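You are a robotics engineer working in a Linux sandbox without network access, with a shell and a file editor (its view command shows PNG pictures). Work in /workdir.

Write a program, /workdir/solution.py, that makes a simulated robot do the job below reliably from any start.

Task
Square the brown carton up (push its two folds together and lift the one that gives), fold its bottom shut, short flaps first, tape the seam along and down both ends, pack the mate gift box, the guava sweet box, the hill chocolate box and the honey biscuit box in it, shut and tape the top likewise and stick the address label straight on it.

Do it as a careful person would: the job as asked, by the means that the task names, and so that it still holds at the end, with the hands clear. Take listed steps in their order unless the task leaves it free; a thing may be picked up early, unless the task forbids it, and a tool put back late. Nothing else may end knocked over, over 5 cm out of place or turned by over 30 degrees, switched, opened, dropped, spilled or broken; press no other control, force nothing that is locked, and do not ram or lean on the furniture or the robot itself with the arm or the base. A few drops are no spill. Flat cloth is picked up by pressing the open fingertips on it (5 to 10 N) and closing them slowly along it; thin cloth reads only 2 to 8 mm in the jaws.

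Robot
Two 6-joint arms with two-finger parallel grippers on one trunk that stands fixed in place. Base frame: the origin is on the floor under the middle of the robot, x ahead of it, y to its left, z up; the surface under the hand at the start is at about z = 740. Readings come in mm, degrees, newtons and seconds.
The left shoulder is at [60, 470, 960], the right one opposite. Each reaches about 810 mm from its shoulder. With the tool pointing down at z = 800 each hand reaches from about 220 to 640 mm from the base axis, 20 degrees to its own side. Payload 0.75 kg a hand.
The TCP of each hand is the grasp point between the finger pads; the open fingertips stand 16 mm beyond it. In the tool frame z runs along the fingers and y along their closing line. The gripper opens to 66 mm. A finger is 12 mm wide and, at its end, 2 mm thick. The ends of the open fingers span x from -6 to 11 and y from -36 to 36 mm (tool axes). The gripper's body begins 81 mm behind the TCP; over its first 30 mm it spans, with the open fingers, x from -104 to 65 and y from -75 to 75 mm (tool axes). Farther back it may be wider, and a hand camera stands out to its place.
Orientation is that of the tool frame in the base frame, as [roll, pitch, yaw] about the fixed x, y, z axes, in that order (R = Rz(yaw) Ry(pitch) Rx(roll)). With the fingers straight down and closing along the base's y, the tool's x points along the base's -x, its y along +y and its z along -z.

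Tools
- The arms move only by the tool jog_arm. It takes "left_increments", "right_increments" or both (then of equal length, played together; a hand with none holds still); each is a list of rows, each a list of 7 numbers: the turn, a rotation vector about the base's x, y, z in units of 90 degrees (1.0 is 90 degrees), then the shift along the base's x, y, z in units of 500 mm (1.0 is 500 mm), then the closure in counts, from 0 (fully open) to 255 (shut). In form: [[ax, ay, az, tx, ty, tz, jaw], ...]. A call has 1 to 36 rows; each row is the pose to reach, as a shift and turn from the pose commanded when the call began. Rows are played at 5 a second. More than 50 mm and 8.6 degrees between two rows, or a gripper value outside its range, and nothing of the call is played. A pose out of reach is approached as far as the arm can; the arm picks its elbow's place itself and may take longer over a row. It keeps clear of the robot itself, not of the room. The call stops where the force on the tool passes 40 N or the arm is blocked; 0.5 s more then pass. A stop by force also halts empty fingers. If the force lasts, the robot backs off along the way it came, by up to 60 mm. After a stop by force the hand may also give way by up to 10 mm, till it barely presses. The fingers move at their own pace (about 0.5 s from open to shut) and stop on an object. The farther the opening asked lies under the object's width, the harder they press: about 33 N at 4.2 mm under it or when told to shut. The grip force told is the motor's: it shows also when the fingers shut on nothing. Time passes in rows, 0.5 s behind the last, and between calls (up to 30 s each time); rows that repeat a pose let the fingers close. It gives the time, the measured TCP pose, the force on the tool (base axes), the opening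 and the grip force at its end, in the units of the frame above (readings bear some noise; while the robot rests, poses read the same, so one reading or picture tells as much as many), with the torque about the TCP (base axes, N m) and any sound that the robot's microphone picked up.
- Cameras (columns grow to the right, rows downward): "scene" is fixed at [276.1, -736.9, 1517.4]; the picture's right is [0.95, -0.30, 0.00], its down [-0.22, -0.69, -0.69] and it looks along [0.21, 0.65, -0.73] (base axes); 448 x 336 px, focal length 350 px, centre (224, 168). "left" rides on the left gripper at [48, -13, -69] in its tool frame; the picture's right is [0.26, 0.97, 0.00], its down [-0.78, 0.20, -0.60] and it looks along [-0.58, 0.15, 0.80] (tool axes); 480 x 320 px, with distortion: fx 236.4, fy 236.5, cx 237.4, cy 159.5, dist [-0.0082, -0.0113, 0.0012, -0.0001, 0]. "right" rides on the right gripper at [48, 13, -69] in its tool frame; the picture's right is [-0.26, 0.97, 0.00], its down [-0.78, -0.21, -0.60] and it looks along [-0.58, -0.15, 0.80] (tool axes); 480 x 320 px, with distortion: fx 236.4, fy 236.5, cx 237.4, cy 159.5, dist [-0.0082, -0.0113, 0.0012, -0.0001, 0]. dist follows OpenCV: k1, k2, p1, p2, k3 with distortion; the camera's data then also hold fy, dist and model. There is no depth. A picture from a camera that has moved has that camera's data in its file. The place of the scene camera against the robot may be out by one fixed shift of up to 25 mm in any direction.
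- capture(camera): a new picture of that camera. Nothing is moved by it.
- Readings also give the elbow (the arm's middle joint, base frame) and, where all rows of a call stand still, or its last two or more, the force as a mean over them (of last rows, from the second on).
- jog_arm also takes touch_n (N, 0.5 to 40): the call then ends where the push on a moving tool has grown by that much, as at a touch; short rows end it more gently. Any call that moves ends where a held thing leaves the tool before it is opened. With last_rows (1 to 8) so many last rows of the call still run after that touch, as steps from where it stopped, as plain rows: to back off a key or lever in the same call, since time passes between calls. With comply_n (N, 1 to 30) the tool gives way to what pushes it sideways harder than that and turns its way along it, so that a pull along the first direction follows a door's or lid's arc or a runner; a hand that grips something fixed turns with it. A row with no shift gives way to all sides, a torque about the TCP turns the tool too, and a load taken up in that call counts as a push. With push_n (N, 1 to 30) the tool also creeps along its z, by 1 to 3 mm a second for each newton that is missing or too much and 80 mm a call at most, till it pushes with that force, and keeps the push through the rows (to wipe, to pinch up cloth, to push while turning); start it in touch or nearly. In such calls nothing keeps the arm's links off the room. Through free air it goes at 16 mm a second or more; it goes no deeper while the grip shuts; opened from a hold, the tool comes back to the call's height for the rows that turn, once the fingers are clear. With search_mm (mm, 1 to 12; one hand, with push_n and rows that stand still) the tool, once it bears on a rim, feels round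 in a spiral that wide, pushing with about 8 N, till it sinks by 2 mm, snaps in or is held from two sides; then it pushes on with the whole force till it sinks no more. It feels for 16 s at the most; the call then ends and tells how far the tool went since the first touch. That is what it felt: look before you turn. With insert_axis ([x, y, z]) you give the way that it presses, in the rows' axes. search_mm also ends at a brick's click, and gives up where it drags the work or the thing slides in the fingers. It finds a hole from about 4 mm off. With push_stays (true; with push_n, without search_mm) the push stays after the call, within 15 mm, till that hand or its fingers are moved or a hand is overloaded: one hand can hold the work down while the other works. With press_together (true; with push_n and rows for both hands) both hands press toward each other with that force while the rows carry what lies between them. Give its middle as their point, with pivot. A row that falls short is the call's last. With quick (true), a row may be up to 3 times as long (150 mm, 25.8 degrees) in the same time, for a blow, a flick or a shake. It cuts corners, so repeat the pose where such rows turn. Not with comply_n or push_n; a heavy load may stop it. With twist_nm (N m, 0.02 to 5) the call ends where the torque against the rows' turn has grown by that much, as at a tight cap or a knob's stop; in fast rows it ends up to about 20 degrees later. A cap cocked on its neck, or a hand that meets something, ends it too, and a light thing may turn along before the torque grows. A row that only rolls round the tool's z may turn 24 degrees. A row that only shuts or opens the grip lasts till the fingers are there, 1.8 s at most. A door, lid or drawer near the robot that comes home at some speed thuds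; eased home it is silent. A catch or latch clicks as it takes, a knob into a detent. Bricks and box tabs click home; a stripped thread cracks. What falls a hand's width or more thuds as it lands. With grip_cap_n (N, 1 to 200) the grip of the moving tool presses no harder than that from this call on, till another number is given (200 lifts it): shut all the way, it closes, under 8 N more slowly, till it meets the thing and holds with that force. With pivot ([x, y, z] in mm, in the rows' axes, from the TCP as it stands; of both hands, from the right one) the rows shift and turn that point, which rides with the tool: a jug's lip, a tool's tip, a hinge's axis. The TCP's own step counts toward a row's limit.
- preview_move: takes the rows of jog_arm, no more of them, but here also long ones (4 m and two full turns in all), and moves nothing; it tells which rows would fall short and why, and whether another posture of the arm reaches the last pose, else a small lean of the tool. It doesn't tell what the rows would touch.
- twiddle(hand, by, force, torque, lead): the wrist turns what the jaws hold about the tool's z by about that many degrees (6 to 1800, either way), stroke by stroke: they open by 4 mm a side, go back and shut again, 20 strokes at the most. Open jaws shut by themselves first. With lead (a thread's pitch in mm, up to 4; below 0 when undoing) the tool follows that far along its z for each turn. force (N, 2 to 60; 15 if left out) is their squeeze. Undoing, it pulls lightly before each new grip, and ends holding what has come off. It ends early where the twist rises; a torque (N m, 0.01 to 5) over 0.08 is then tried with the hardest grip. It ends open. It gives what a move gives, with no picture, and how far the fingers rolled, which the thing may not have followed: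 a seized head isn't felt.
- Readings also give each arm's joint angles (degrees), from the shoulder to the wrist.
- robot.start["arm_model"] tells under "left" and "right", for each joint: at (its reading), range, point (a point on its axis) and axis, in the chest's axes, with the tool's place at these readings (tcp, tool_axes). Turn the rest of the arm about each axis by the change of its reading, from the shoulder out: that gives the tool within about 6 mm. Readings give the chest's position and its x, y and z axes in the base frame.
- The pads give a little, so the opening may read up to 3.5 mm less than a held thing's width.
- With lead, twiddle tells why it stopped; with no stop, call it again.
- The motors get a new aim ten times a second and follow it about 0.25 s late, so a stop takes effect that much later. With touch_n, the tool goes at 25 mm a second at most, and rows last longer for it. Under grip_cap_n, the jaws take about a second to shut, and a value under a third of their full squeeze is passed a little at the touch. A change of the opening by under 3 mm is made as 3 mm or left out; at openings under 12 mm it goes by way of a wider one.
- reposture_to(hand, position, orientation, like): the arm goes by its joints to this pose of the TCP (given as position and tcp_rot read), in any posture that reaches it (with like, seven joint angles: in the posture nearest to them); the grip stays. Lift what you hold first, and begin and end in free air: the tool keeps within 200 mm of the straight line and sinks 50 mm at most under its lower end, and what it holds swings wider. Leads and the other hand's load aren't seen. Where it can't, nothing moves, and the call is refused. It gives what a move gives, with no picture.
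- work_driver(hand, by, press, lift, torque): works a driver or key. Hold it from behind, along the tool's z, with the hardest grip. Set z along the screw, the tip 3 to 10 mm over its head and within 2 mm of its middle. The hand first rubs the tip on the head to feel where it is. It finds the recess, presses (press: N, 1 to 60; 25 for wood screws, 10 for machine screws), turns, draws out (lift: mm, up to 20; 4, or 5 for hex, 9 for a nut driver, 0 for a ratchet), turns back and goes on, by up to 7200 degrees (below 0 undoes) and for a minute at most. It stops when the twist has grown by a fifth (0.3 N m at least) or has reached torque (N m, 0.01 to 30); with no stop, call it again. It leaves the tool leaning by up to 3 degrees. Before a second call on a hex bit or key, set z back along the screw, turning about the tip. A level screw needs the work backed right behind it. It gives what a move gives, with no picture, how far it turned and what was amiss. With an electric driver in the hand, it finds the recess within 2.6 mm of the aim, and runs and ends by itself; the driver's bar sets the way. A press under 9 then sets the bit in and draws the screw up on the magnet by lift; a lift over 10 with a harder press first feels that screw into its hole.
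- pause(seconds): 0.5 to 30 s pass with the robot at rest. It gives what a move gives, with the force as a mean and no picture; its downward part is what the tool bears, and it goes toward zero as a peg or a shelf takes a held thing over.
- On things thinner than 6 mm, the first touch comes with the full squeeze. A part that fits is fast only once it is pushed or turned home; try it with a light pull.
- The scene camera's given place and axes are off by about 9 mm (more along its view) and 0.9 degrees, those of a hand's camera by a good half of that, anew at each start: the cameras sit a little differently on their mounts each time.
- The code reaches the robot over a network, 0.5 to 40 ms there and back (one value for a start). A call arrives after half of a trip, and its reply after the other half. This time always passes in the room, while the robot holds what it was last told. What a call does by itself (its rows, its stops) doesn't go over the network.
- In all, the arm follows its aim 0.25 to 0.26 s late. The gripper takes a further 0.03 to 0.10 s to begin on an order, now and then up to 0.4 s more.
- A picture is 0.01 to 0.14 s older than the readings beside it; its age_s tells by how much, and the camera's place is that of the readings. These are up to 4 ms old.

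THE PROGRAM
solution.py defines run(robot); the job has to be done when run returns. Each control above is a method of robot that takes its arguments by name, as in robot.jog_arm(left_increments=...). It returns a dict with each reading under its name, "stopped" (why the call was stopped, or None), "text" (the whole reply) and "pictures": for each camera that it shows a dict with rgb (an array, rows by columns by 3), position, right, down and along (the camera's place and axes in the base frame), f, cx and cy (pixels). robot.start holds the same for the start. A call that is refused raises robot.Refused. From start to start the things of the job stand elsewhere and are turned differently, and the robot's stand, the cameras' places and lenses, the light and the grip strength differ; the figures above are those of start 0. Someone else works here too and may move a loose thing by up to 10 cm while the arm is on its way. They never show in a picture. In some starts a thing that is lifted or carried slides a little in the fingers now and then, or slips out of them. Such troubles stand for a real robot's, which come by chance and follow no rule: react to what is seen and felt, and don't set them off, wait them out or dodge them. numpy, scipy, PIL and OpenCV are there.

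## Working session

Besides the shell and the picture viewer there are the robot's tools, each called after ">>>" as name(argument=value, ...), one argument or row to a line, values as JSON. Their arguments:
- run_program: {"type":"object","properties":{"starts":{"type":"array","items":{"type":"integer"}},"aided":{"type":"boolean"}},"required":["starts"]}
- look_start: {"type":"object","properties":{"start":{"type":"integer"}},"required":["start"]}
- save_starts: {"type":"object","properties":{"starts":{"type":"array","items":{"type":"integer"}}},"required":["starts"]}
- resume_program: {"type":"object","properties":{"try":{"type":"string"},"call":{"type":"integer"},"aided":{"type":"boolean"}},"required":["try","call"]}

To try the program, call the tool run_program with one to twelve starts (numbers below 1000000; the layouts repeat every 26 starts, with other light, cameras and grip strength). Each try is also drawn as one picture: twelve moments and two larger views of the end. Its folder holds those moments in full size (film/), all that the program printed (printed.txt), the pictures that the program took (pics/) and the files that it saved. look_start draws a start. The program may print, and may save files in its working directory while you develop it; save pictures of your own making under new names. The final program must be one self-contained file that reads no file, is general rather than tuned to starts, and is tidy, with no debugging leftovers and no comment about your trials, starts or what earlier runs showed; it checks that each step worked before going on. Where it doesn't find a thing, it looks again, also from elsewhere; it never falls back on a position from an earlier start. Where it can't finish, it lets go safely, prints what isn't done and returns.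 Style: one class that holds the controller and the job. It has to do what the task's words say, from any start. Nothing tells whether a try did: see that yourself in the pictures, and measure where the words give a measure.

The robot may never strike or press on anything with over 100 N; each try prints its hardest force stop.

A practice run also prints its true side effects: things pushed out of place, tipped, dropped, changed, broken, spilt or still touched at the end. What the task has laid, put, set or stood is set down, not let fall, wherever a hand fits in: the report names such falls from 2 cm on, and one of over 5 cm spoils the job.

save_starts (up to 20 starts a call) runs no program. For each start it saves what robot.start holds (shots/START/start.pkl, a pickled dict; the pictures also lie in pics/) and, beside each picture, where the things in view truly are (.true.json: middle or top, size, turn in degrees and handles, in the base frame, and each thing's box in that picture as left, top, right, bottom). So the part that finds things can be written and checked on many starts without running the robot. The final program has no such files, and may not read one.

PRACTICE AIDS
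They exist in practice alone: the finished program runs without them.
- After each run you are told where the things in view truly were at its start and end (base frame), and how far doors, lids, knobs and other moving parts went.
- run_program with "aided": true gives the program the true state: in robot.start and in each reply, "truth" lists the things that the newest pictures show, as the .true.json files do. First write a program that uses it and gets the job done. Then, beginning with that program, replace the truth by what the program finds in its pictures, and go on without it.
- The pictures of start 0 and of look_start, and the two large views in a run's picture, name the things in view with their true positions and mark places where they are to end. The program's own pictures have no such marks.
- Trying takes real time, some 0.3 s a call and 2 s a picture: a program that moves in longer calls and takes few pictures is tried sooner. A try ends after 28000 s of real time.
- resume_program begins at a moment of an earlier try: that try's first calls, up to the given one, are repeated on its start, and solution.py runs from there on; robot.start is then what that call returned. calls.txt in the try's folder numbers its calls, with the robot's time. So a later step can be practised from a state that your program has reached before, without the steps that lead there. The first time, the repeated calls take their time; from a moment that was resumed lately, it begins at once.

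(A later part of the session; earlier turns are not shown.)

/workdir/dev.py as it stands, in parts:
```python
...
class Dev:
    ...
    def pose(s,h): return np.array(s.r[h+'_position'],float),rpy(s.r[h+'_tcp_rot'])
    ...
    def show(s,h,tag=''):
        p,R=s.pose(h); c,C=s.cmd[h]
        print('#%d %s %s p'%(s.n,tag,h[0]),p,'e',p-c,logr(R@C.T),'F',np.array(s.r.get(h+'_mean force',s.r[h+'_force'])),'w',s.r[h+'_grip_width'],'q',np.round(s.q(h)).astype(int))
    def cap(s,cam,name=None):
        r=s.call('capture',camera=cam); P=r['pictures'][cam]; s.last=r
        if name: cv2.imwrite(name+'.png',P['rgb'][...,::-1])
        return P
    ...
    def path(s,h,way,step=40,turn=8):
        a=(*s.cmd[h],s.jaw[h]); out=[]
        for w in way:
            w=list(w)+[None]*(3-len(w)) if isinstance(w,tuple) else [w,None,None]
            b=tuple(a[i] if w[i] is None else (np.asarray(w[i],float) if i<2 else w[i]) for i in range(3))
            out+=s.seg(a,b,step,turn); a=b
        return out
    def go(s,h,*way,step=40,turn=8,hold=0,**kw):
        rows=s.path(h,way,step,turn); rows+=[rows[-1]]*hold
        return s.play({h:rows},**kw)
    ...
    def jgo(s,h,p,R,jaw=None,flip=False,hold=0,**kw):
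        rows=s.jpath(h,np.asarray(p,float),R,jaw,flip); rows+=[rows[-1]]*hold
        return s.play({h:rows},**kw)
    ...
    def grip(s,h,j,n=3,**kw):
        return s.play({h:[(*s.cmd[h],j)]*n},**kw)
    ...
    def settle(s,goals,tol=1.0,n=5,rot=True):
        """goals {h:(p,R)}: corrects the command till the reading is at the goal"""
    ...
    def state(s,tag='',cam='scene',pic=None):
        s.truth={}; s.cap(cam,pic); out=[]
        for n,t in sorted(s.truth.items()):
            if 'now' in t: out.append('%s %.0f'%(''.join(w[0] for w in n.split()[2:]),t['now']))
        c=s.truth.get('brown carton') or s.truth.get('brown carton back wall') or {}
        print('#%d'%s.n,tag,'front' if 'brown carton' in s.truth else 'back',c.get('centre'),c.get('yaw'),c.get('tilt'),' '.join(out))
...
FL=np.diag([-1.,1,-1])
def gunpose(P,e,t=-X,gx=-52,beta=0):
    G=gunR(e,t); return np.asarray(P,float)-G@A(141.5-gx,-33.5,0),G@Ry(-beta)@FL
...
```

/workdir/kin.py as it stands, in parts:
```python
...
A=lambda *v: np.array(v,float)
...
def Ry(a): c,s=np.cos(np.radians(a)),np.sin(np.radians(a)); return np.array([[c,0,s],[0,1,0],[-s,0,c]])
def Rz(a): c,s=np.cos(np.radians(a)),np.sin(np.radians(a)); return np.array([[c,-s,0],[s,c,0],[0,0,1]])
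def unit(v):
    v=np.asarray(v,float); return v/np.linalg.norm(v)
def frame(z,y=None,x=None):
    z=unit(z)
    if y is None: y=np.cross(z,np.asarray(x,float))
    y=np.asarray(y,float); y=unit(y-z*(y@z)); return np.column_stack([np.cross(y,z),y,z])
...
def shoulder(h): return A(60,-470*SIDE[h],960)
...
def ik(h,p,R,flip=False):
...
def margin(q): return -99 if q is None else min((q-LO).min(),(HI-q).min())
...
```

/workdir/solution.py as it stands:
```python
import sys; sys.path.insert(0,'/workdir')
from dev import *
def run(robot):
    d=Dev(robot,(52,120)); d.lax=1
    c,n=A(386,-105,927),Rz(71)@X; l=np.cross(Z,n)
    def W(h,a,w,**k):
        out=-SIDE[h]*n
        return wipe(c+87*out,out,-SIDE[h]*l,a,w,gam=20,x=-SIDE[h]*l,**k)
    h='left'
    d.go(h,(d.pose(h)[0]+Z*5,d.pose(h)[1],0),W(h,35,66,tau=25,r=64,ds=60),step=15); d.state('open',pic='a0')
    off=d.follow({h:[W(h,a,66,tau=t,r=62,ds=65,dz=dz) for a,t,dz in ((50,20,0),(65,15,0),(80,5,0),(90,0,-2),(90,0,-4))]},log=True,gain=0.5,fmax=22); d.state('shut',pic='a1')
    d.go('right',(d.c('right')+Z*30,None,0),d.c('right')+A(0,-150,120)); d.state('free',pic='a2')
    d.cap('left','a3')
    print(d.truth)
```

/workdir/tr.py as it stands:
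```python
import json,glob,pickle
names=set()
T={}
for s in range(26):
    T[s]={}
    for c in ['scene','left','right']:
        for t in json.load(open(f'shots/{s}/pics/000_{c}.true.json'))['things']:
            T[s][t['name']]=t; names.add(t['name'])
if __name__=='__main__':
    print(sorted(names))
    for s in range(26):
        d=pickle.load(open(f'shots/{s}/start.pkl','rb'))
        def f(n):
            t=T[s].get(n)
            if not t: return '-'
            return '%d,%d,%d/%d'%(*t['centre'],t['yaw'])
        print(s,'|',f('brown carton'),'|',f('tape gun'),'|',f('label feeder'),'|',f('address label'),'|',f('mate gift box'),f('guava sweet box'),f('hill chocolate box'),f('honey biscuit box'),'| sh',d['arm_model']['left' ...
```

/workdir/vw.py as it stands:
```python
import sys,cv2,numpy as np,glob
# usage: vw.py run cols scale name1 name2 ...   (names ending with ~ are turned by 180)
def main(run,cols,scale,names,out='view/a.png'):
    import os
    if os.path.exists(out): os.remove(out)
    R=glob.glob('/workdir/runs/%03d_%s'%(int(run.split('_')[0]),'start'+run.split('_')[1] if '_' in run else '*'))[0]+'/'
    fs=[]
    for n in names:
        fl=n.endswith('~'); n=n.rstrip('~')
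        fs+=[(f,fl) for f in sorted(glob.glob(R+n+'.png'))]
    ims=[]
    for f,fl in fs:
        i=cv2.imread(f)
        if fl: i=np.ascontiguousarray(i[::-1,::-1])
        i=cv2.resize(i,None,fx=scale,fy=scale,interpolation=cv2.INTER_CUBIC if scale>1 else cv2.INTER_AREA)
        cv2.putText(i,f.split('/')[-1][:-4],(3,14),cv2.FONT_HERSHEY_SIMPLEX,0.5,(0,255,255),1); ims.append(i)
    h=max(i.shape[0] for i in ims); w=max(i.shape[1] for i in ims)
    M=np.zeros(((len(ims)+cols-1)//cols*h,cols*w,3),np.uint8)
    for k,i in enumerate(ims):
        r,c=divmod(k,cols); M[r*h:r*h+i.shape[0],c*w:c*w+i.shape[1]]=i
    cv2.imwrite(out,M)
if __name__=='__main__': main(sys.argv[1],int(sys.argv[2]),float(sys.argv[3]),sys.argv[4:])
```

View /workdir/view/a.png

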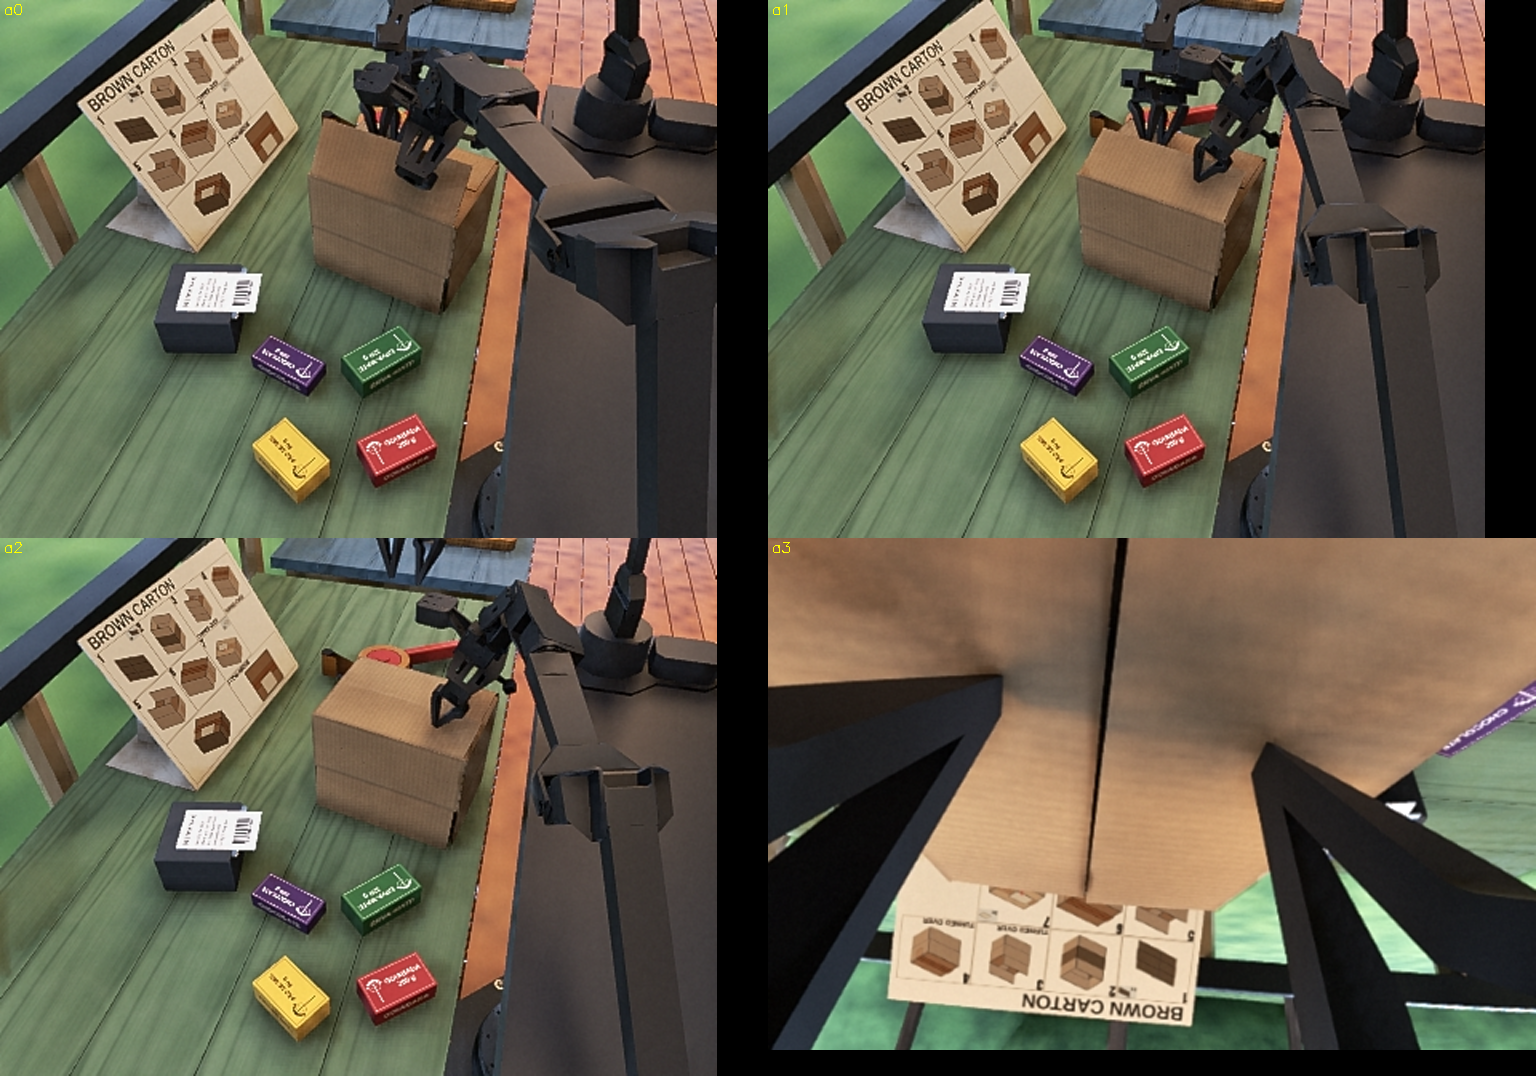

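```bash
cd /workdir && cat > /tmp/r.py <<'EOF'
import sys; sys.path.insert(0,'/workdir')
from dev import *
for yaw in (80,60,45):
  c=A(384,-112,929); n=Rz(yaw)@X; l=np.cross(Z,n)
  print('yaw',yaw)
  for s,z,e in ((-136,-60,100),(-136,-60,115),(-136,0,100),(-120,12,70),(-120,12,45),(0,12,45),(120,12,45),(136,-60,45),(136,-60,20)):
    p,R=gunpose(c+s*l+z*Z,e,l,beta=36); q=ik('right',p,R); print(s,z,e,p,None if q is None else np.round(q),round(margin(q)),round(np.linalg.norm(p-200*R[:,2]-shoulder('right'))))
EOF
python3 /tmp/r.py; cat runs/017_start0/solution.py; cut -c1-250 runs/016_start0/printed.txt
```

```text
yaw 80
-136 -60 100 [ 583.5 -147.2 1053.7] [ 17.  41.  46.  52.  76. 117.] 13 579
-136 -60 115 [ 628.4 -155.1 1030.2] None -99 632
-136 0 100 [ 583.5 -147.2 1113.7] [ 17.  47.  22.  50.  87. 131.] -11 603
-120 12 70 [ 468.  -126.8 1134.3] [ 29.   6.  86.  43.  47. 101.] 53 483
-120 12 45 [ 390.8 -113.2 1101.5] [ 44.  -8. 114.  42.  12.  84.] 64 380
0 12 45 [ 272.6  -92.4 1101.5] [  66.  -18.  123.  -52.   16. -175.] 0 339
120 12 45 [ 154.4  -71.5 1101.5] [  93.  -18.  123.  -70.   39. -147.] 28 339
136 -60 45 [ 138.6  -68.7 1029.5] [  97.  -11.  132.  -88.   39. -122.] 46 300
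136 -60 20 [ 82.3 -58.8 966.7] [ 113.   10.  132. -101.   67. -111.] 46 298
yaw 60
-136 -60 100 [ 559.4 -213.3 1053.7] [ 14.  19.  82.  54.  54. 116.] 49 495
-136 -60 115 [ 598.9 -236.1 1030.2] [  8.  32.  67.  59.  68. 123.] 34 536
-136 0 100 [ 559.4 -213.3 1113.7] [ 14.  18.  72.  48.  61. 126.] 39 524
-120 12 70 [ 457.9 -154.6 1134.3] [ 35.  -3.  97.  18.  32. 134.] 41 446
-120 12 45 [ 389.9 -115.4 1101.5] [  55.   -7.  113.  -63.   23. -160.] 15 384
0 12 45 [ 286.   -55.4 1101.5] [  77.   -5.  110.  -70.   42. -145.] 30 395
120 12 45 [ 182.1    4.6 1101.5] [  95.    5.   98.  -69.   59. -140.] 35 439
136 -60 45 [ 168.2   12.6 1029.5] [  97.   11.  105.  -76.   57. -125.] 50 416
136 -60 20 [118.7  41.2 966.7] [ 105.   30.   97.  -87.   75. -128.] 40 445
yaw 45
-136 -60 100 [ 527.3 -255.3 1053.7] [ 13.   6. 100.  53.  40. 121.] 54 431
-136 -60 115 [ 559.5 -287.5 1030.2] [  5.  15.  93.  63.  53. 120.] 55 457
-136 0 100 [ 527.3 -255.3 1113.7] [ 13.   4.  91.  45.  47. 133.] 42 464
-120 12 70 [ 444.3 -172.3 1134.3] [ 41.  -7. 101. -17.  31. 176.] -1 429
-120 12 45 [ 388.9 -116.9 1101.5] [  62.   -3.  108.  -70.   43. -145.] 30 404
0 12 45 [ 304.   -32.  1101.5] [  79.    7.   96.  -69.   59. -141.] 34 449
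120 12 45 [ 219.1   52.9 1101.5] [  92.   22.   74.  -66.   73. -142.] 33 519
136 -60 45 [ 207.8   64.2 1029.5] [  93.   28.   79.  -69.   70. -131.] 42 503
136 -60 20 [167.4 104.6 966.7] [  99.   49.   62.  -80.   84. -143.] 21 547
import sys; sys.path.insert(0,'/workdir')
from dev import *
def run(robot):
    d=Dev(robot,(16,25))
    gp=lambda P,e: gunpose(P,e,beta=36)
    d.go('left',d.c('left')+Z*30); d.go('left',(A(390,-70,800),frame(A(0.3,-0.7,-1),y=A(-1,-0.4,0)),0),hold=2)
    d.touch('left',-Z,60); d.go('left',d.c('left')-Z*12)
    d.go('right',gp((470,-260,850),80)); d.go('right',gp((470,-260,800),80),hold=2)
    def st(n):
        d.cap('left',n); g=d.truth['red tape gun']; print(n,g['centre'],g['yaw'],g['tilt'],g['foot_top_z'],d.truth['brown carton']['centre'],[k for k in d.truth if 'tape' in k],d.r['right_moment'],d.r['right_grip_width'])
    st('b0')
    d.touch('right',-Z,60); d.go('right',d.c('right')-Z*10,hold=2); st('b1')
    for k in range(3):
        d.go('right',d.c('right')-X*45,step=10,hold=2); st('c%d'%k)
    P=d.c('right')+gunR(80)@A(193.5,-33.5,0)
    e0=80
    for e in (100,120,135,150):
        d.go('right',*[gp(P,x) for x in np.linspace(e0,e,4)[1:]],hold=2); e0=e; st('d%d'%e)
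    d.go('right',d.c('right')+A(-20,0,40),step=10,hold=2); st('e0'); d.cap('scene','e1')
{'name': 'red tape gun', 'centre': [444.0, -606.0, 769.0], 'size': [307.0, 125.0, 58.0], 'yaw': 10.0, 'tilt': 0, 'foot_top_z': [740.0, 798.0], 'handles': [[355.0, -639.0, 769.0]]}
#3  r p [ 393.9 -630.8  845.8] e [-1.8  1.   6.8] [ 1.3  0.2 -0.1] F [ 0.4 -0.1  1.9] w 50.1 q [-26  16 113   1  52 -37]
#7  r p [ 395.2 -631.4  768.2] e [-2.3 -0.5  6.6] [ 1.6 -0.1 -0.2] F [-0.5 -1.5  3.4] w 50.1 q [-26  26 116   0  38 -36]
#9  r p [ 394.7 -631.1  767.7] e [-3.8  0.6  4.1] [ 1.3 -0.1 -0.2] F [-0.4  1.2  1.5] w 50.1 q [-26  26 116   0  38 -36]
#11  r p [ 393.7 -630.7  767.7] e [-4.8  1.   4.1] [ 1.6  0.4 -0.3] F [-3.2  1.2  1.9] w 21.8 q [-26  26 115   0  39 -36]
32.2
{'name': 'red tape gun', 'centre': [442.0, -602.0, 769.0], 'size': [307.0, 125.0, 58.0], 'yaw': 12.0, 'tilt': 0, 'foot_top_z': [740.0, 798.0], 'handles': [[355.0, -639.0, 769.0]]}
#13  r p [ 388.3 -628.3  854.8] e [-10.2   3.4  -8.8] [ 2.4  2.4 -0.1] F [ 0.2 -0.9 -7.9] w 21.7 q [-26  15 112   0  56 -36]
{'name': 'red tape gun', 'centre': [435.0, -599.0, 830.0], 'size': [307.0, 125.0, 58.0], 'yaw': 14.0, 'tilt': 26, 'foot_top_z': [737.0, 923.0], 'handles': [[357.0, -636.0, 871.0]]}
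#16  r p [ 392.2 -630.6  952.4] e [ -6.3   1.1 -11.2] [ 2.4  2.6 -0.3] F [ 0.  -0.6 -7.8] w 21.7 q [-26   7 102   0  74 -36]
#17  r p [ 529.3 -280.6  994.9] e [-4.2 -0.6 -8.6] [-2.5  1.8 -0.9] F [-7.8  0.2 -2.6] w 21.7 q [-1 34 90 88 89 57]
{'name': 'red tape gun', 'centre': [542.0, -239.0, 941.0], 'size': [307.0, 125.0, 58.0], 'yaw': 90.0, 'tilt': 126, 'foot_top_z': [799.0, 1083.0], 'handles': [[525.0, -295.0, 1016.0]]}
#21  l p [397.7 -83.9 771.5] e [-2.3  6.1 -3.5] [ 1.   1.9 -0.5] F [-4.4  6.4  2.2] w 0.0 q [ 56  54  67  18  25 -53]
#24  l p [400.1 -89.  770.4] e [0.1 1.  9.8] [-0.6  0.9 -0.5] F [-4.2  5.   5.1] w 0.0 q [ 56  54  67  19  23 -54]
```

```bash
cd /workdir && cat >> dev.py <<'EOF'

def gunstate(d,tag=''):
    g=d.truth.get('red tape gun')
    if not g or 'handles' not in g: print('  no gun',g); return
    p,R=d.pose('right'); c=A(*g['centre']); gy=R[:,1]; gx=unit(c-A(*g['handles'][0])-17*gy); gy=unit(gy-gx*(gx@gy))
    G=np.column_stack([gx,gy,np.cross(gx,gy)]); P=c+G@A(141.5,-50.5,0)
    print('  ',tag,'roller',P,'in tool',R.T@(P-p),'tcp in gun',G.T@(p-c),'beta %.0f'%np.degrees(np.arcsin(gx@R[:,2])),[k for k in d.truth if 'tape' in k and 'gun' not in k])
    return P
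EOF
cat > solution.py <<'EOF'
import sys; sys.path.insert(0,'/workdir')
from dev import *
def run(robot):
    d=Dev(robot,(53,131)); d.lax=1
    h='right'
    d.go('left',d.c('left')+Z*6,quiet=True); d.show('left')
    G=Rz(33); c=A(469,-462,769); p=c+G@A(-52,-17,0); R=G@Ry(-30)@FL
    d.jgo(h,p+Z*130,R,60,quiet=True); d.settle({h:(p+Z*60,R)},n=2); d.cap(h,'a0'); print(d.truth['red tape gun'])
    d.go(h,d.c(h)-Z*58,step=15); d.settle({h:(p+2*Z,R)},n=2); d.show(h)
    d.grip(h,255,n=5); d.cap(h,'a1'); gunstate(d)
    d.go(h,d.c(h)+Z*100,step=10,hold=2); d.cap(h,'a2'); gunstate(d)
    d.go(h,d.c(h)+Z*150,step=20)
    c,n=A(384,-112.5,929),Rz(80)@X; l=np.cross(Z,n)
    gp=lambda s,z,e,o=0: gunpose(c+s*l+z*Z+o*n,e,l,beta=36)
    d.jgo(h,*gp(-150,-20,92,-110)); d.go(h,gp(-152,-45,96),hold=2); d.state(pic='a3'); gunstate(d); d.cap(h,'a4'); gunstate(d); d.cap('left','a5')
EOF
python3 dry.py 13 53 131; tail -3 runs/053_start13/calls.txt
```

```text
DRY: out of reach in call 1 left [ 293. -102.  931.] [ 73.  53.  31. -16.  83.  54.]
calls 15 time 19 pics 6
129 172.7 s jog_arm
130 172.7 s capture
131 172.7 s capture
```

```bash
cd /workdir && sed -i "s/d.go('left',d.c('left')+Z\*6,quiet=True)/d.go('left',(d.pose('left')[0]-Z*18,d.pose('left')[1]),quiet=True)/" solution.py && python3 dry.py 13 53 131
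```

```text
DRY: out of reach in call 1 left [320. -93. 927.] [ 71.  52.  34. -18.  80.  56.]
calls 15 time 19 pics 6
```

>>> resume_program(
  try="053_start13",
  call=131,
  aided=true,
)

```text
start 13: the program ran to its end; ended at 194 s after 18 calls; force stops 0; side effects: parcel back bottom is still touched; parcel front bottom is still touched; parcel gun is still touched; picture: runs/054_start13/film.png
truly, at the start (base frame, mm): brown carton middle [417.0, -67.0, 742.0], turned -90.0 degrees; mate gift box middle [360.0, 134.0, 760.0], turned 50.0 degrees; brown carton inside top [372.0, -67.0, 828.0], turned -90.0 degrees; guava sweet box middle [309.0, 264.0, 757.0], turned -138.0 degrees; hill chocolate box middle [490.0, 172.0, 753.0], turned -16.0 degrees; honey biscuit box middle [434.0, 314.0, 760.0], turned -30.0 degrees; address label middle [613.0, 115.0, 815.0], turned -76.0 degrees; brown carton left bottom flap middle [327.0, -31.0, 749.0], turned to 0.0 degrees (shut 90.0, open 0.0); brown carton front bottom flap middle [323.0, -66.0, 742.0], turned to 0.0 degrees (shut 90.0, open 0.0); brown carton left wall middle [417.0, -32.0, 749.0], turned to 2.0 degrees (shut 90.0, open 0.0); brown carton left top flap middle [507.0, -32.0, 749.0], turned to 0.0 degrees (shut 90.0, open 0.0); brown carton back bottom flap middle [322.0, -236.0, 752.0], turned to 0.0 degrees (shut 90.0, open 0.0); brown carton front top flap middle [510.0, -68.0, 742.0], turned to 0.0 degrees (shut 90.0, open 0.0); brown carton back wall middle [416.0, -237.0, 752.0], turned to 178.0 degrees (shut 90.0, open 0.0); brown carton back top flap middle [509.0, -237.0, 752.0], turned to 0.0 degrees (shut 90.0, open 0.0); label feeder middle [638.0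, 121.0, 777.0], turned -76.0 degrees
truly, at the end (base frame, mm): brown carton middle [372.0, -199.0, 876.0], turned -10.0 degrees; mate gift box middle [360.0, 134.0, 760.0], turned 50.0 degrees; brown carton inside top [387.0, -114.0, 921.0], turned -10.0 degrees; guava sweet box middle [309.0, 264.0, 757.0], turned -138.0 degrees; hill chocolate box middle [490.0, 172.0, 753.0], turned -16.0 degrees; honey biscuit box middle [434.0, 314.0, 760.0], turned -30.0 degrees; address label middle [613.0, 115.0, 815.0], turned -76.0 degrees; brown carton left bottom flap middle [308.0, -99.0, 923.0], turned to 90.1 degrees (shut 90.0, open 0.0); brown carton back bottom flap middle [391.0, -70.0, 928.0], turned to 88.5 degrees (shut 90.0, open 0.0); red tape gun middle [594.0, -149.0, 998.0], turned 161.0 degrees; brown carton front bottom flap middle [379.0, -157.0, 927.0], turned to 90.3 degrees (shut 90.0, open 0.0); brown carton left wall middle [265.0, -92.0, 876.0], turned to 91.1 degrees (shut 90.0, open 0.0); brown carton back wall middle [399.0, -28.0, 876.0], turned to 88.9 degrees (shut 90.0, open 0.0); brown carton right bottom flap middle [463.0, -129.0, 921.0], turned to 93.0 degrees (shut 90.0, open 0.0); brown carton left top flap middle [265.0, -92.0, 786.0], turned to -0.0 degrees (shut 90.0, open 0.0); brown carton back top flap middle [400.0, -25.0, 783.0], turned to -4.2 degrees (shut 90.0, open 0.0)
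truly, parts that move: brown carton left bottom flap turns from 90 (shut) to 0 (open) degrees: 0 at the start, 0 to 90.1 on the way, 90.1 at the end; brown carton front bottom flap turns from 90 (shut) to 0 (open) degrees: 0 at the start, 0 to 90.3 on the way, 90.3 at the end; brown carton left wall turns from 90 (shut) to 0 (open) degrees: 2 at the start, 2 to 92.1 on the way, 91.1 at the end; brown carton left top flap turns from 90 (shut) to 0 (open) degrees: 0 at the start, 0 to 0 on the way, -0 at the end; brown carton back bottom flap turns from 90 (shut) to 0 (open) degrees: 0 at the start, 0 to 88.5 on the way, 88.5 at the end; brown carton front top flap turns from 90 (shut) to 0 (open) degrees: 0 at the start, 0 to 5.2 on the way, 5.2 at the end; brown carton back wall turns from 90 (shut) to 0 (open) degrees: 178 at the start, 87.9 to 178 on the way, 88.9 at the end; brown carton back top flap turns from 90 (shut) to 0 (open) degrees: 0 at the start, -5.9 to 0 on the way, -4.2 at the end
#132  l p [321.3 -93.6 943.9] e [ 1.3 -0.5 16.8] [-0.3 -0.4  0.5] F [ 0.8 -4.5 14.4] w 65.5 q [ 71  53  30 -18  84  55]
{'name': 'red tape gun', 'centre': [469.0, -462.0, 769.0], 'size': [307.0, 125.0, 58.0], 'yaw': 33.0, 'tilt': 0, 'foot_top_z': [740.0, 798.0], 'handles': [[400.0, -528.0, 769.0]]}
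#137  r p [ 433.9 -504.5  769.6] e [-0.7  3.1  3.9] [-1.3 -0.5  0.4] F [-0.1  0.8  2.5] w 49.9 q [ -17   23  131   78   23 -123]
#139  r p [ 431.4 -505.8  767.7] e [-7.3  1.2 -2.6] [-1.1  0.8 -0.1] F [-2.5  0.6 -2.5] w 49.9 q [ -17   23  131   75   23 -120]
#140  r p [ 433.2 -505.4  768.7] e [-5.5  1.6 -1.6] [-1.2  0.4  0.5] F [-1.1  0.1 -0.1] w 21.9 q [ -17   23  131   75   23 -120]
    roller [ 615.2 -426.4  768.7] in tool [-170.1  -33.7   96.5] tcp in gun [-54.2 -17.8  -0.3] beta 30 []
#142  r p [ 429.4 -504.2  858.6] e [ -9.3   2.8 -11.7] [-0.8  1.8  1. ] F [-0.2  0.2 -9.2] w 21.9 q [-17   7 129  43  34 -85]
    roller [ 611.1 -427.3  822.7] in tool [-153.4  -37.9  123.5] tcp in gun [-56.2 -16.8  -1.5] beta 39 []
#144  r p [ 434.3 -506.5 1005.8] e [ -4.4   0.5 -14.5] [-0.9  2.1  0.8] F [ 1.2 -0.5 -8.2] w 21.9 q [-17  -7 113  26  59 -61]
#145  r p [ 553.  -256.  1088.4] e [  0.8  -2.1 -12.8] [-1.5  1.7  1.8] F [-10.7  -1.5  -6.8] w 21.9 q [  7  25  64  52  81 102]
#146  r p [ 587.6 -148.4 1058.3] e [  1.2  -0.2 -14.6] [-1.4  1.8  1.8] F [-13.4  -3.6  -8. ] w 21.9 q [ 17  43  40  50  79 118]
#147  front [372.0, -199.0, 876.0] -10.0 90 bbf 88 btf -4 bw 89 fbf 90 lbf 90 ltf -0 lw 91 rbf 93
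    roller [ 524.  -135.   865.8] in tool [-155.4  -38.9  124.9] tcp in gun [-58.6 -15.5  -1.2] beta 39 []
    roller [ 524.  -135.   865.8] in tool [-155.4  -38.9  124.9] tcp in gun [-58.6 -15.5  -1.2] beta 39 []
```

```bash
cd /workdir && python3 vw.py 54 3 1.3 a0 a1 a2 a3 a4 a5; tail -2 runs/054_start13/calls.txt
```

```text
148 194.1 s capture
149 194.2 s capture
```

View /workdir/view/a.png

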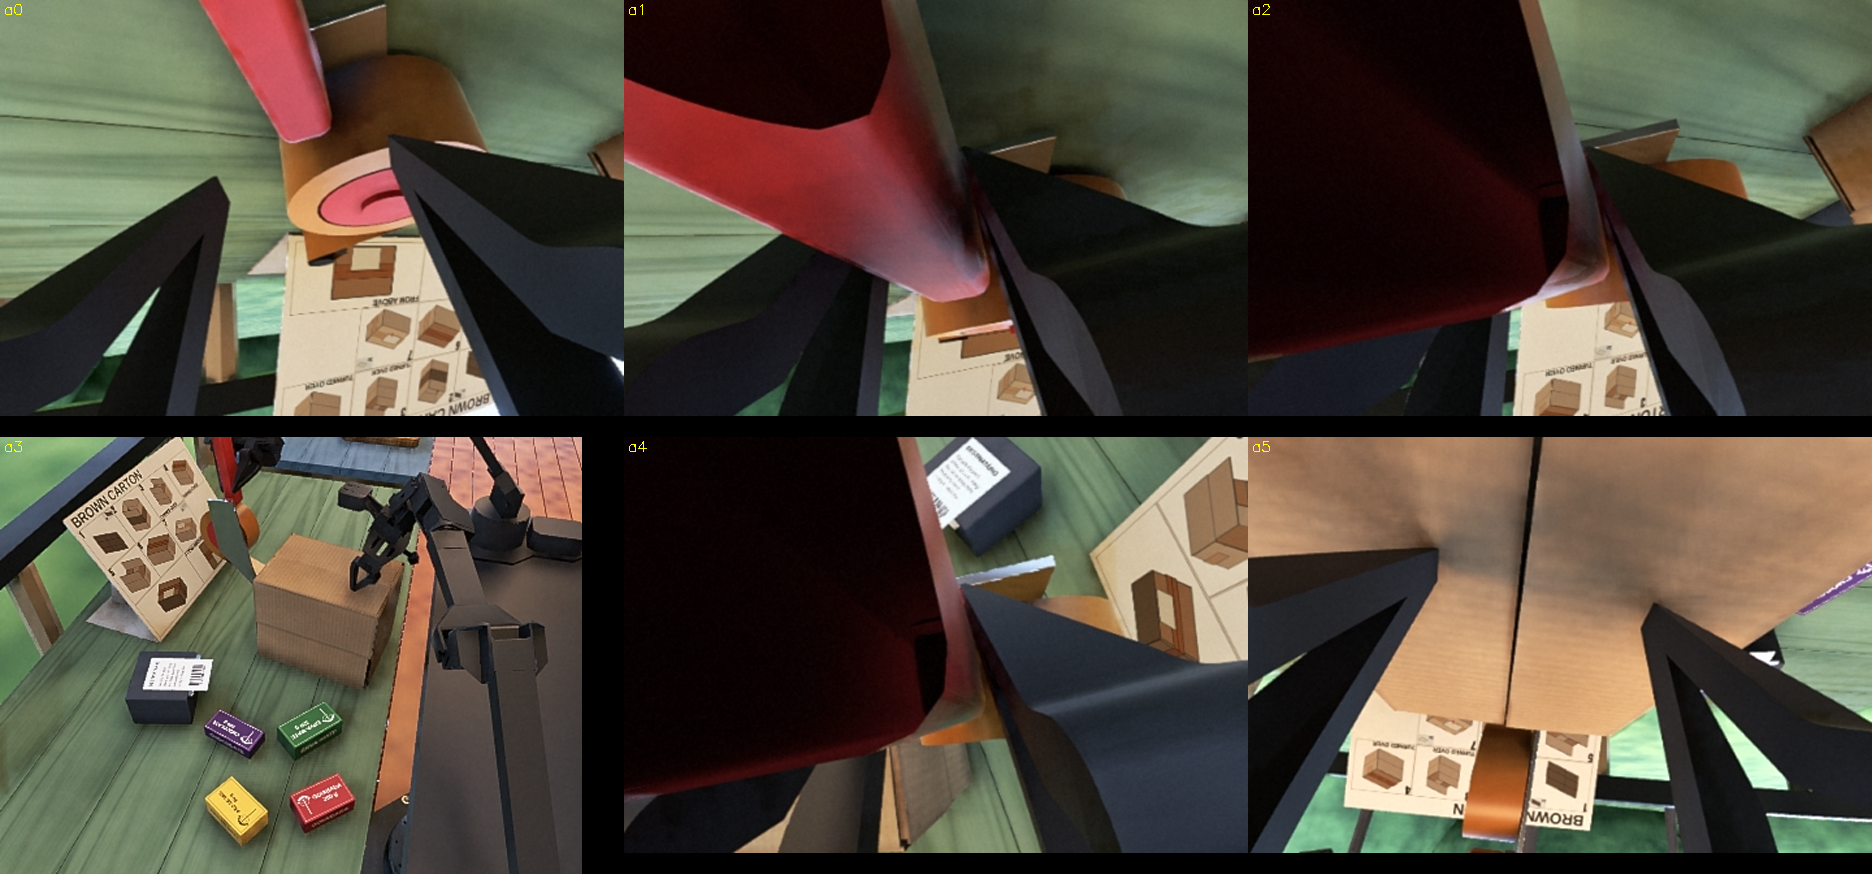

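```bash
cd /workdir && cat > solution.py <<'EOF'
import sys; sys.path.insert(0,'/workdir')
from dev import *
def run(robot):
    d=Dev(robot,(54,149)); d.lax=1
    h='right'
    c,n=A(387,-114,929),Rz(80)@X; l=np.cross(Z,n); B=np.array([l,n,Z])
    gp=lambda s,z,e,o=0: gunpose(c+s*l+z*Z+o*n,e,l,beta=36)
    def st(tag,cam='left'):
        d.state(tag,cam,pic=tag); P=gunstate(d); d.show(h); print('   M',d.r['right_moment'],None if P is None else B@(P-c))
    d.go(h,gp(-135,-45,96),step=8,quiet=True); st('a0','scene')
    d.go(h,gp(-120,-45,96),step=8,quiet=True); st('a1','scene')
    d.go(h,gp(-120,-10,94),gp(-120,15,88),step=8,quiet=True); st('a2')
    d.go(h,gp(-115,25,82),gp(-105,22,75),gp(-90,10,70),step=8,turn=3,quiet=True); st('a3')
    d.go(h,gp(-40,5,70),step=8,quiet=True); st('a4'); d.cap('scene','a5')
EOF
python3 dry.py 13 54 149
```

```text
calls 11 time 10 pics 6
```

>>> resume_program(
  try="054_start13",
  call=149,
  aided=true,
)

```text
start 13: the program ran to its end; ended at 204 s after 11 calls; force stops 0; side effects: parcel front bottom is still touched; parcel gun is still touched; picture: runs/055_start13/film.png
truly, at the start (base frame, mm): brown carton middle [417.0, -67.0, 742.0], turned -90.0 degrees; mate gift box middle [360.0, 134.0, 760.0], turned 50.0 degrees; brown carton inside top [372.0, -67.0, 828.0], turned -90.0 degrees; guava sweet box middle [309.0, 264.0, 757.0], turned -138.0 degrees; hill chocolate box middle [490.0, 172.0, 753.0], turned -16.0 degrees; honey biscuit box middle [434.0, 314.0, 760.0], turned -30.0 degrees; address label middle [613.0, 115.0, 815.0], turned -76.0 degrees; brown carton left bottom flap middle [327.0, -31.0, 749.0], turned to 0.0 degrees (shut 90.0, open 0.0); brown carton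 front bottom flap middle [323.0, -66.0, 742.0], turned to 0.0 degrees (shut 90.0, open 0.0); brown carton left wall middle [417.0, -32.0, 749.0], turned to 2.0 degrees (shut 90.0, open 0.0); brown carton left top flap middle [507.0, -32.0, 749.0], turned to 0.0 degrees (shut 90.0, open 0.0); brown carton back bottom flap middle [322.0, -236.0, 752.0], turned to 0.0 degrees (shut 90.0, open 0.0); brown carton front top flap middle [510.0, -68.0, 742.0], turned to 0.0 degrees (shut 90.0, open 0.0); brown carton back wall middle [416.0, -237.0, 752.0], turned to 178.0 degrees (shut 90.0, open 0.0); brown carton back top flap middle [509.0, -237.0, 752.0], turned to 0.0 degrees (shut 90.0, open 0.0); label feeder middle [638.0, 121.0, 777.0], turned -76.0 degrees
truly, at the end (base frame, mm): brown carton middle [371.0, -200.0, 876.0], turned -10.0 degrees; mate gift box middle [360.0, 134.0, 760.0], turned 50.0 degrees; brown carton inside top [387.0, -115.0, 921.0], turned -10.0 degrees; guava sweet box middle [309.0, 264.0, 757.0], turned -138.0 degrees; hill chocolate box middle [490.0, 172.0, 753.0], turned -16.0 degrees; honey biscuit box middle [434.0, 314.0, 760.0], turned -30.0 degrees; address label middle [613.0, 115.0, 815.0], turned -76.0 degrees; brown carton left bottom flap middle [307.0, -98.0, 923.0], turned to 90.3 degrees (shut 90.0, open 0.0); brown carton back bottom flap middle [389.0, -71.0, 927.0], turned to 90.3 degrees (shut 90.0, open 0.0); red tape gun middle [444.0, -119.0, 1087.0], turned -6.0 degrees; brown carton front bottom flap middle [379.0, -157.0, 927.0], turned to 90.3 degrees (shut 90.0, open 0.0); brown carton left wall middle [264.0, -92.0, 876.0], turned to 91.9 degrees (shut 90.0, open 0.0); brown carton back wall middle [397.0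, -28.0, 876.0], turned to 88.1 degrees (shut 90.0, open 0.0); brown carton right bottom flap middle [461.0, -130.0, 921.0], turned to 93.0 degrees (shut 90.0, open 0.0); brown carton left top flap middle [264.0, -92.0, 786.0], turned to -0.0 degrees (shut 90.0, open 0.0); brown carton back top flap middle [397.0, -25.0, 783.0], turned to -3.5 degrees (shut 90.0, open 0.0)
truly, parts that move: brown carton left bottom flap turns from 90 (shut) to 0 (open) degrees: 0 at the start, 0 to 90.3 on the way, 90.3 at the end; brown carton front bottom flap turns from 90 (shut) to 0 (open) degrees: 0 at the start, 0 to 90.3 on the way, 90.3 at the end; brown carton left wall turns from 90 (shut) to 0 (open) degrees: 2 at the start, 2 to 91.9 on the way, 91.9 at the end; brown carton left top flap turns from 90 (shut) to 0 (open) degrees: 0 at the start, 0 to 0 on the way, -0 at the end; brown carton back bottom flap turns from 90 (shut) to 0 (open) degrees: 0 at the start, 0 to 90.3 on the way, 90.3 at the end; brown carton front top flap turns from 90 (shut) to 0 (open) degrees: 0 at the start, 0 to 5.1 on the way, 5.1 at the end; brown carton back wall turns from 90 (shut) to 0 (open) degrees: 178 at the start, 88.1 to 178 on the way, 88.1 at the end; brown carton back top flap turns from 90 (shut) to 0 (open) degrees: 0 at the start, -4.4 to 0 on the way, -3.5 at the end
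#151 a0 front [372.0, -199.0, 876.0] -10.0 90 bbf 88 bw 89 fbf 90 lbf 90 ltf -0 lw 91 rbf 93 rw 91
    roller [ 519.3 -139.5  850.6] in tool [-156.   -37.1  126. ] tcp in gun [-59.4 -15.3  -1.3] beta 39 []
#151  r p [ 582.8 -151.6 1044. ] e [ 10.1  -4.9 -28.9] [-2.   2.3  1.1] F [18.2  4.9 -2. ] w 21.9 q [ 17  40  46  50  76 115]
   M [-0.09, -0.25, -0.01] [-134.8   -2.2  -78.4]
#153 a1 front [372.0, -199.0, 876.0] -10.0 90 bbf 88 bw 89 fbf 90 lbf 90 ltf -0 lw 91 rbf 93 rw 91
    roller [ 518.  -145.   850.7] in tool [-156.3  -30.5  126.8] tcp in gun [-59.1 -15.7  -0.7] beta 39 []
#153  r p [ 572.8 -156.5 1046.4] e [ 14.9 -12.4 -26.5] [-2.2  1.8  0.4] F [18.9  3.9 -1.7] w 22.1 q [ 17  36  53  50  74 113]
   M [-0.22, -0.47, 0.08] [-134.4   -7.8  -78.3]
#155 a2 front [372.0, -199.0, 876.0] -10.0 90 bbf 88 btf -4 bw 89 fbf 90 lbf 90 ltf -0 lw 91 rbf 93
    roller [ 520.7 -137.4  910.5] in tool [-155.   -25.4  128.5] tcp in gun [-58.4 -15.7  -0.7] beta 40 []
#155  r p [ 545.9 -145.9 1111.7] e [ 14.4  -6.4 -26.9] [-2.   2.6  0.9] F [16.1  3.8 -0.5] w 22.3 q [ 20  28  54  46  73 115]
   M [-0.01, -0.15, 0.09] [-135.7    0.2  -18.5]
   ['heard: rip']
#157 a3 front [372.0, -199.0, 876.0] -10.0 90 bbf 88 btf -4 bw 89 fbf 90 lbf 90 ltf -0 lw 91 rbf 93
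    roller [ 519.4 -136.6  920.9] in tool [-152.1  -11.9  134.4] tcp in gun [-58.7 -15.   -0.9] beta 41 []
#157  r p [ 461.7 -135.4 1115.9] e [ 20.2 -11.8 -16.4] [-3.   0.8 -0. ] F [13.1  2.6 -2.1] w 23.7 q [ 29   5  89  41  47 101]
   M [0.03, -0.7, -0.07] [-134.3    0.7   -8.1]
   ['heard: rip']
#159 a4 front [371.0, -200.0, 876.0] -10.0 90 bbf 90 btf -4 bw 88 fbf 90 lbf 90 ltf -0 lw 92 rbf 93
    roller [ 479.8 -117.5  941.1] in tool [-155.4   11.   129.7] tcp in gun [-58.4 -16.6  -0.6] beta 39 []
#159  r p [ 398.3 -114.5 1126.7] e [ 6.1  0.4 -0.6] [-1.6 -0.3  1.8] F [5.8 3.  4.2] w 26.2 q [ 37  -3  97  39  42 105]
   M [-0.05, -0.43, 0.11] [-92.   12.7  12.1]
```

```bash
cd /workdir && python3 vw.py 55 3 1.3 a0 a1 a2~ a3~ a4~ a5
```

```text
(no output)
```

View /workdir/view/a.png

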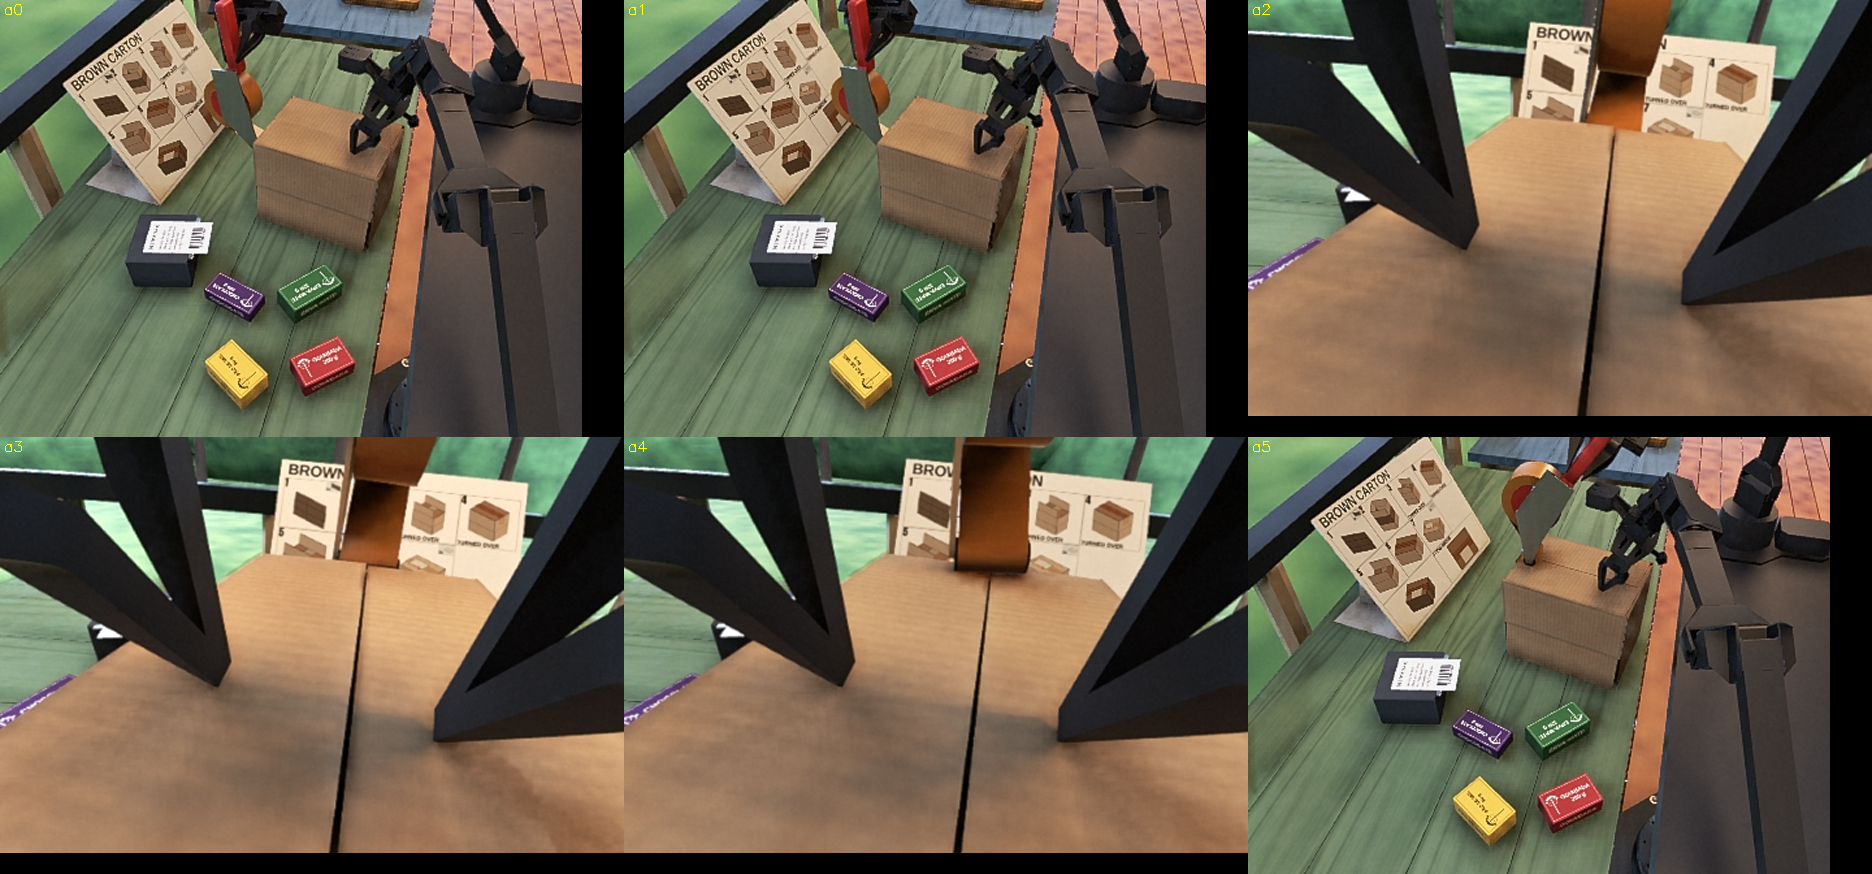

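```bash
cd /workdir && python3 -c "
import cv2,numpy as np
a=cv2.resize(cv2.imread('runs/055_start13/a5.png')[10:190,170:330],None,fx=4,fy=4,interpolation=cv2.INTER_CUBIC)
f=cv2.imread('runs/055_start13/film.png'); print(f.shape)
f=f[-f.shape[0]*2//5:]; f=cv2.resize(f,None,fx=720/f.shape[0],fy=720/f.shape[0])
cv2.imwrite('view/a.png',np.hstack([a,f]))
"
```

```text
(1000, 1280, 3)
```

View /workdir/view/a.png

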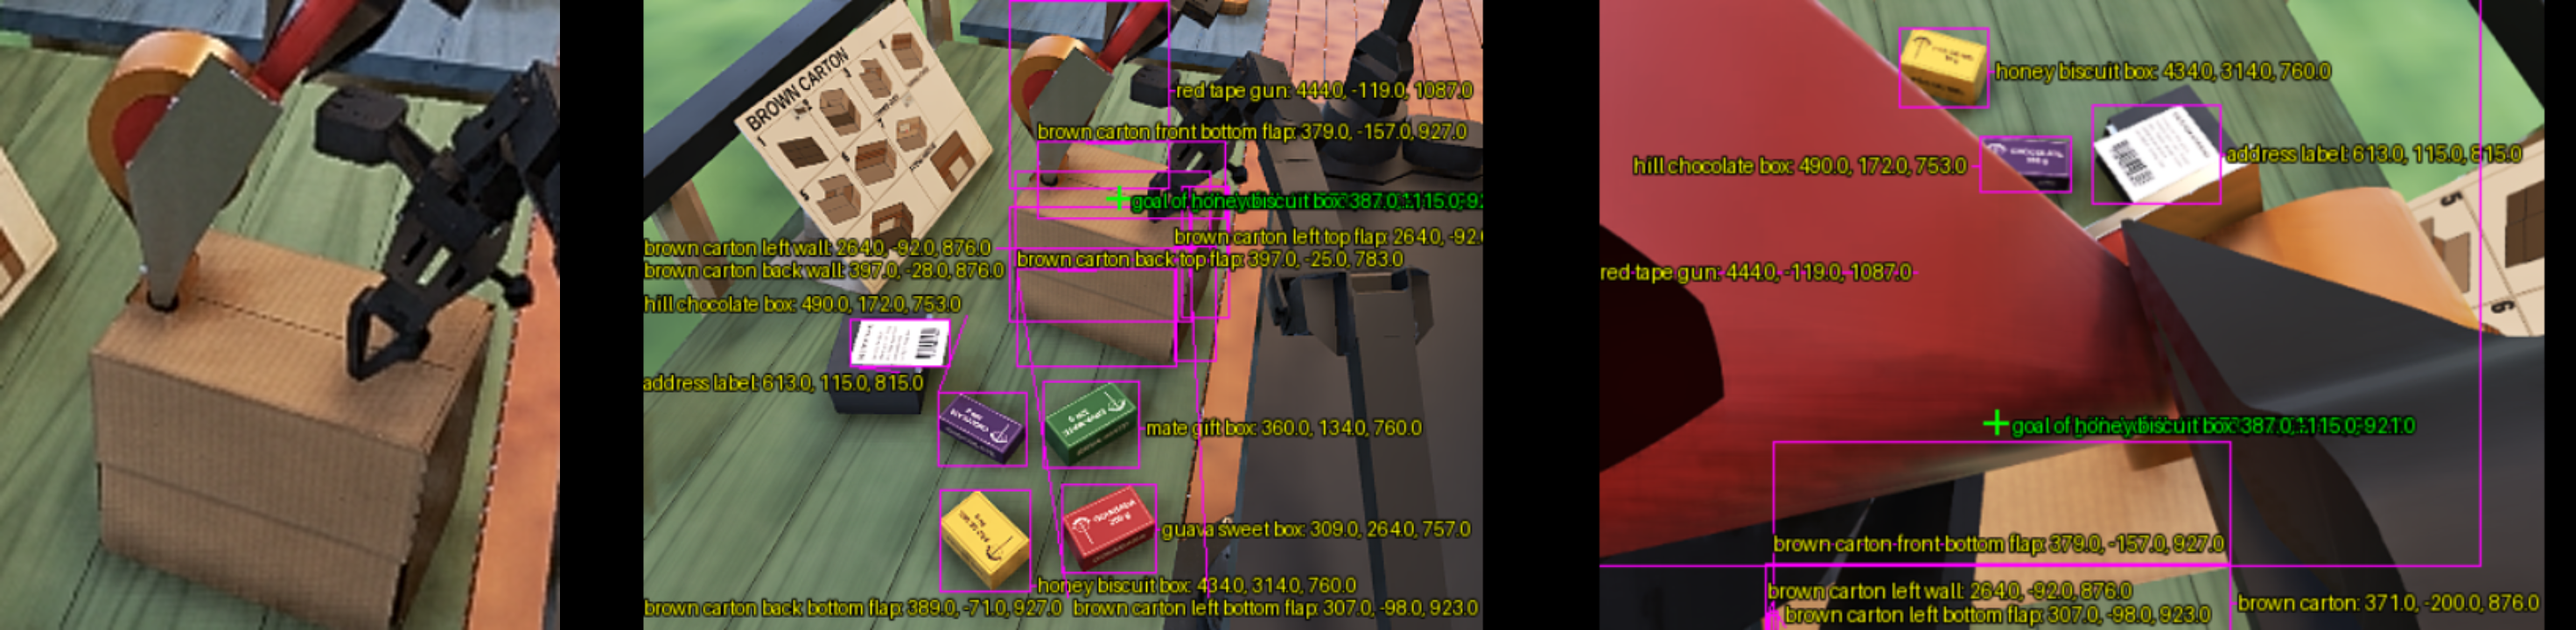

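```bash
cd /workdir && cat > solution.py <<'EOF'
import sys; sys.path.insert(0,'/workdir')
from dev import *
def run(robot):
    d=Dev(robot,(55,160)); d.lax=1
    h='right'
    c,n=A(387,-115,929),Rz(80)@X; l=np.cross(Z,n); B=np.array([l,n,Z])
    gp=lambda s,z,e,o=0: gunpose(c+s*l+z*Z+o*n,e,l,beta=36)
    def st(tag,cam='left'):
        d.state(tag,cam,pic=tag); P=gunstate(d); d.show(h); print('   M',d.r['right_moment'],None if P is None else B@(P-c))
    d.go('left',d.c('left')+Z*50,d.c('left')+Z*70+n*90,quiet=True); st('a0','scene')
    RL=frame(-Z-n*1.0,x=Z); p=c+l*20+n*70-RL[:,2]*16
    d.jgo('left',p+Z*45,RL,150,quiet=True); d.go('left',p-Z*18,step=10); st('a1')
    d.go(h,gp(20,0,60,-6),step=8,quiet=True); st('a2')
    d.go(h,gp(100,-3,45,-6),step=8,quiet=True); st('a3'); d.cap('scene','a4')
    d.go(h,gp(150,-3,35,-6),step=8,quiet=True); st('a5','scene')
EOF
python3 dry.py 13 55 160
```

```text
DRY: out of reach in call 1 left [320. -93. 977.] None
DRY: out of reach in call 8 right [ 176.  -84. 1087.] [ 89. -20. 128. -73.  34. 215.]
DRY: out of reach in call 11 right [ 101.  -71. 1064.] [108. -11. 128. -84.  54. 229.]
calls 12 time 16 pics 6
```

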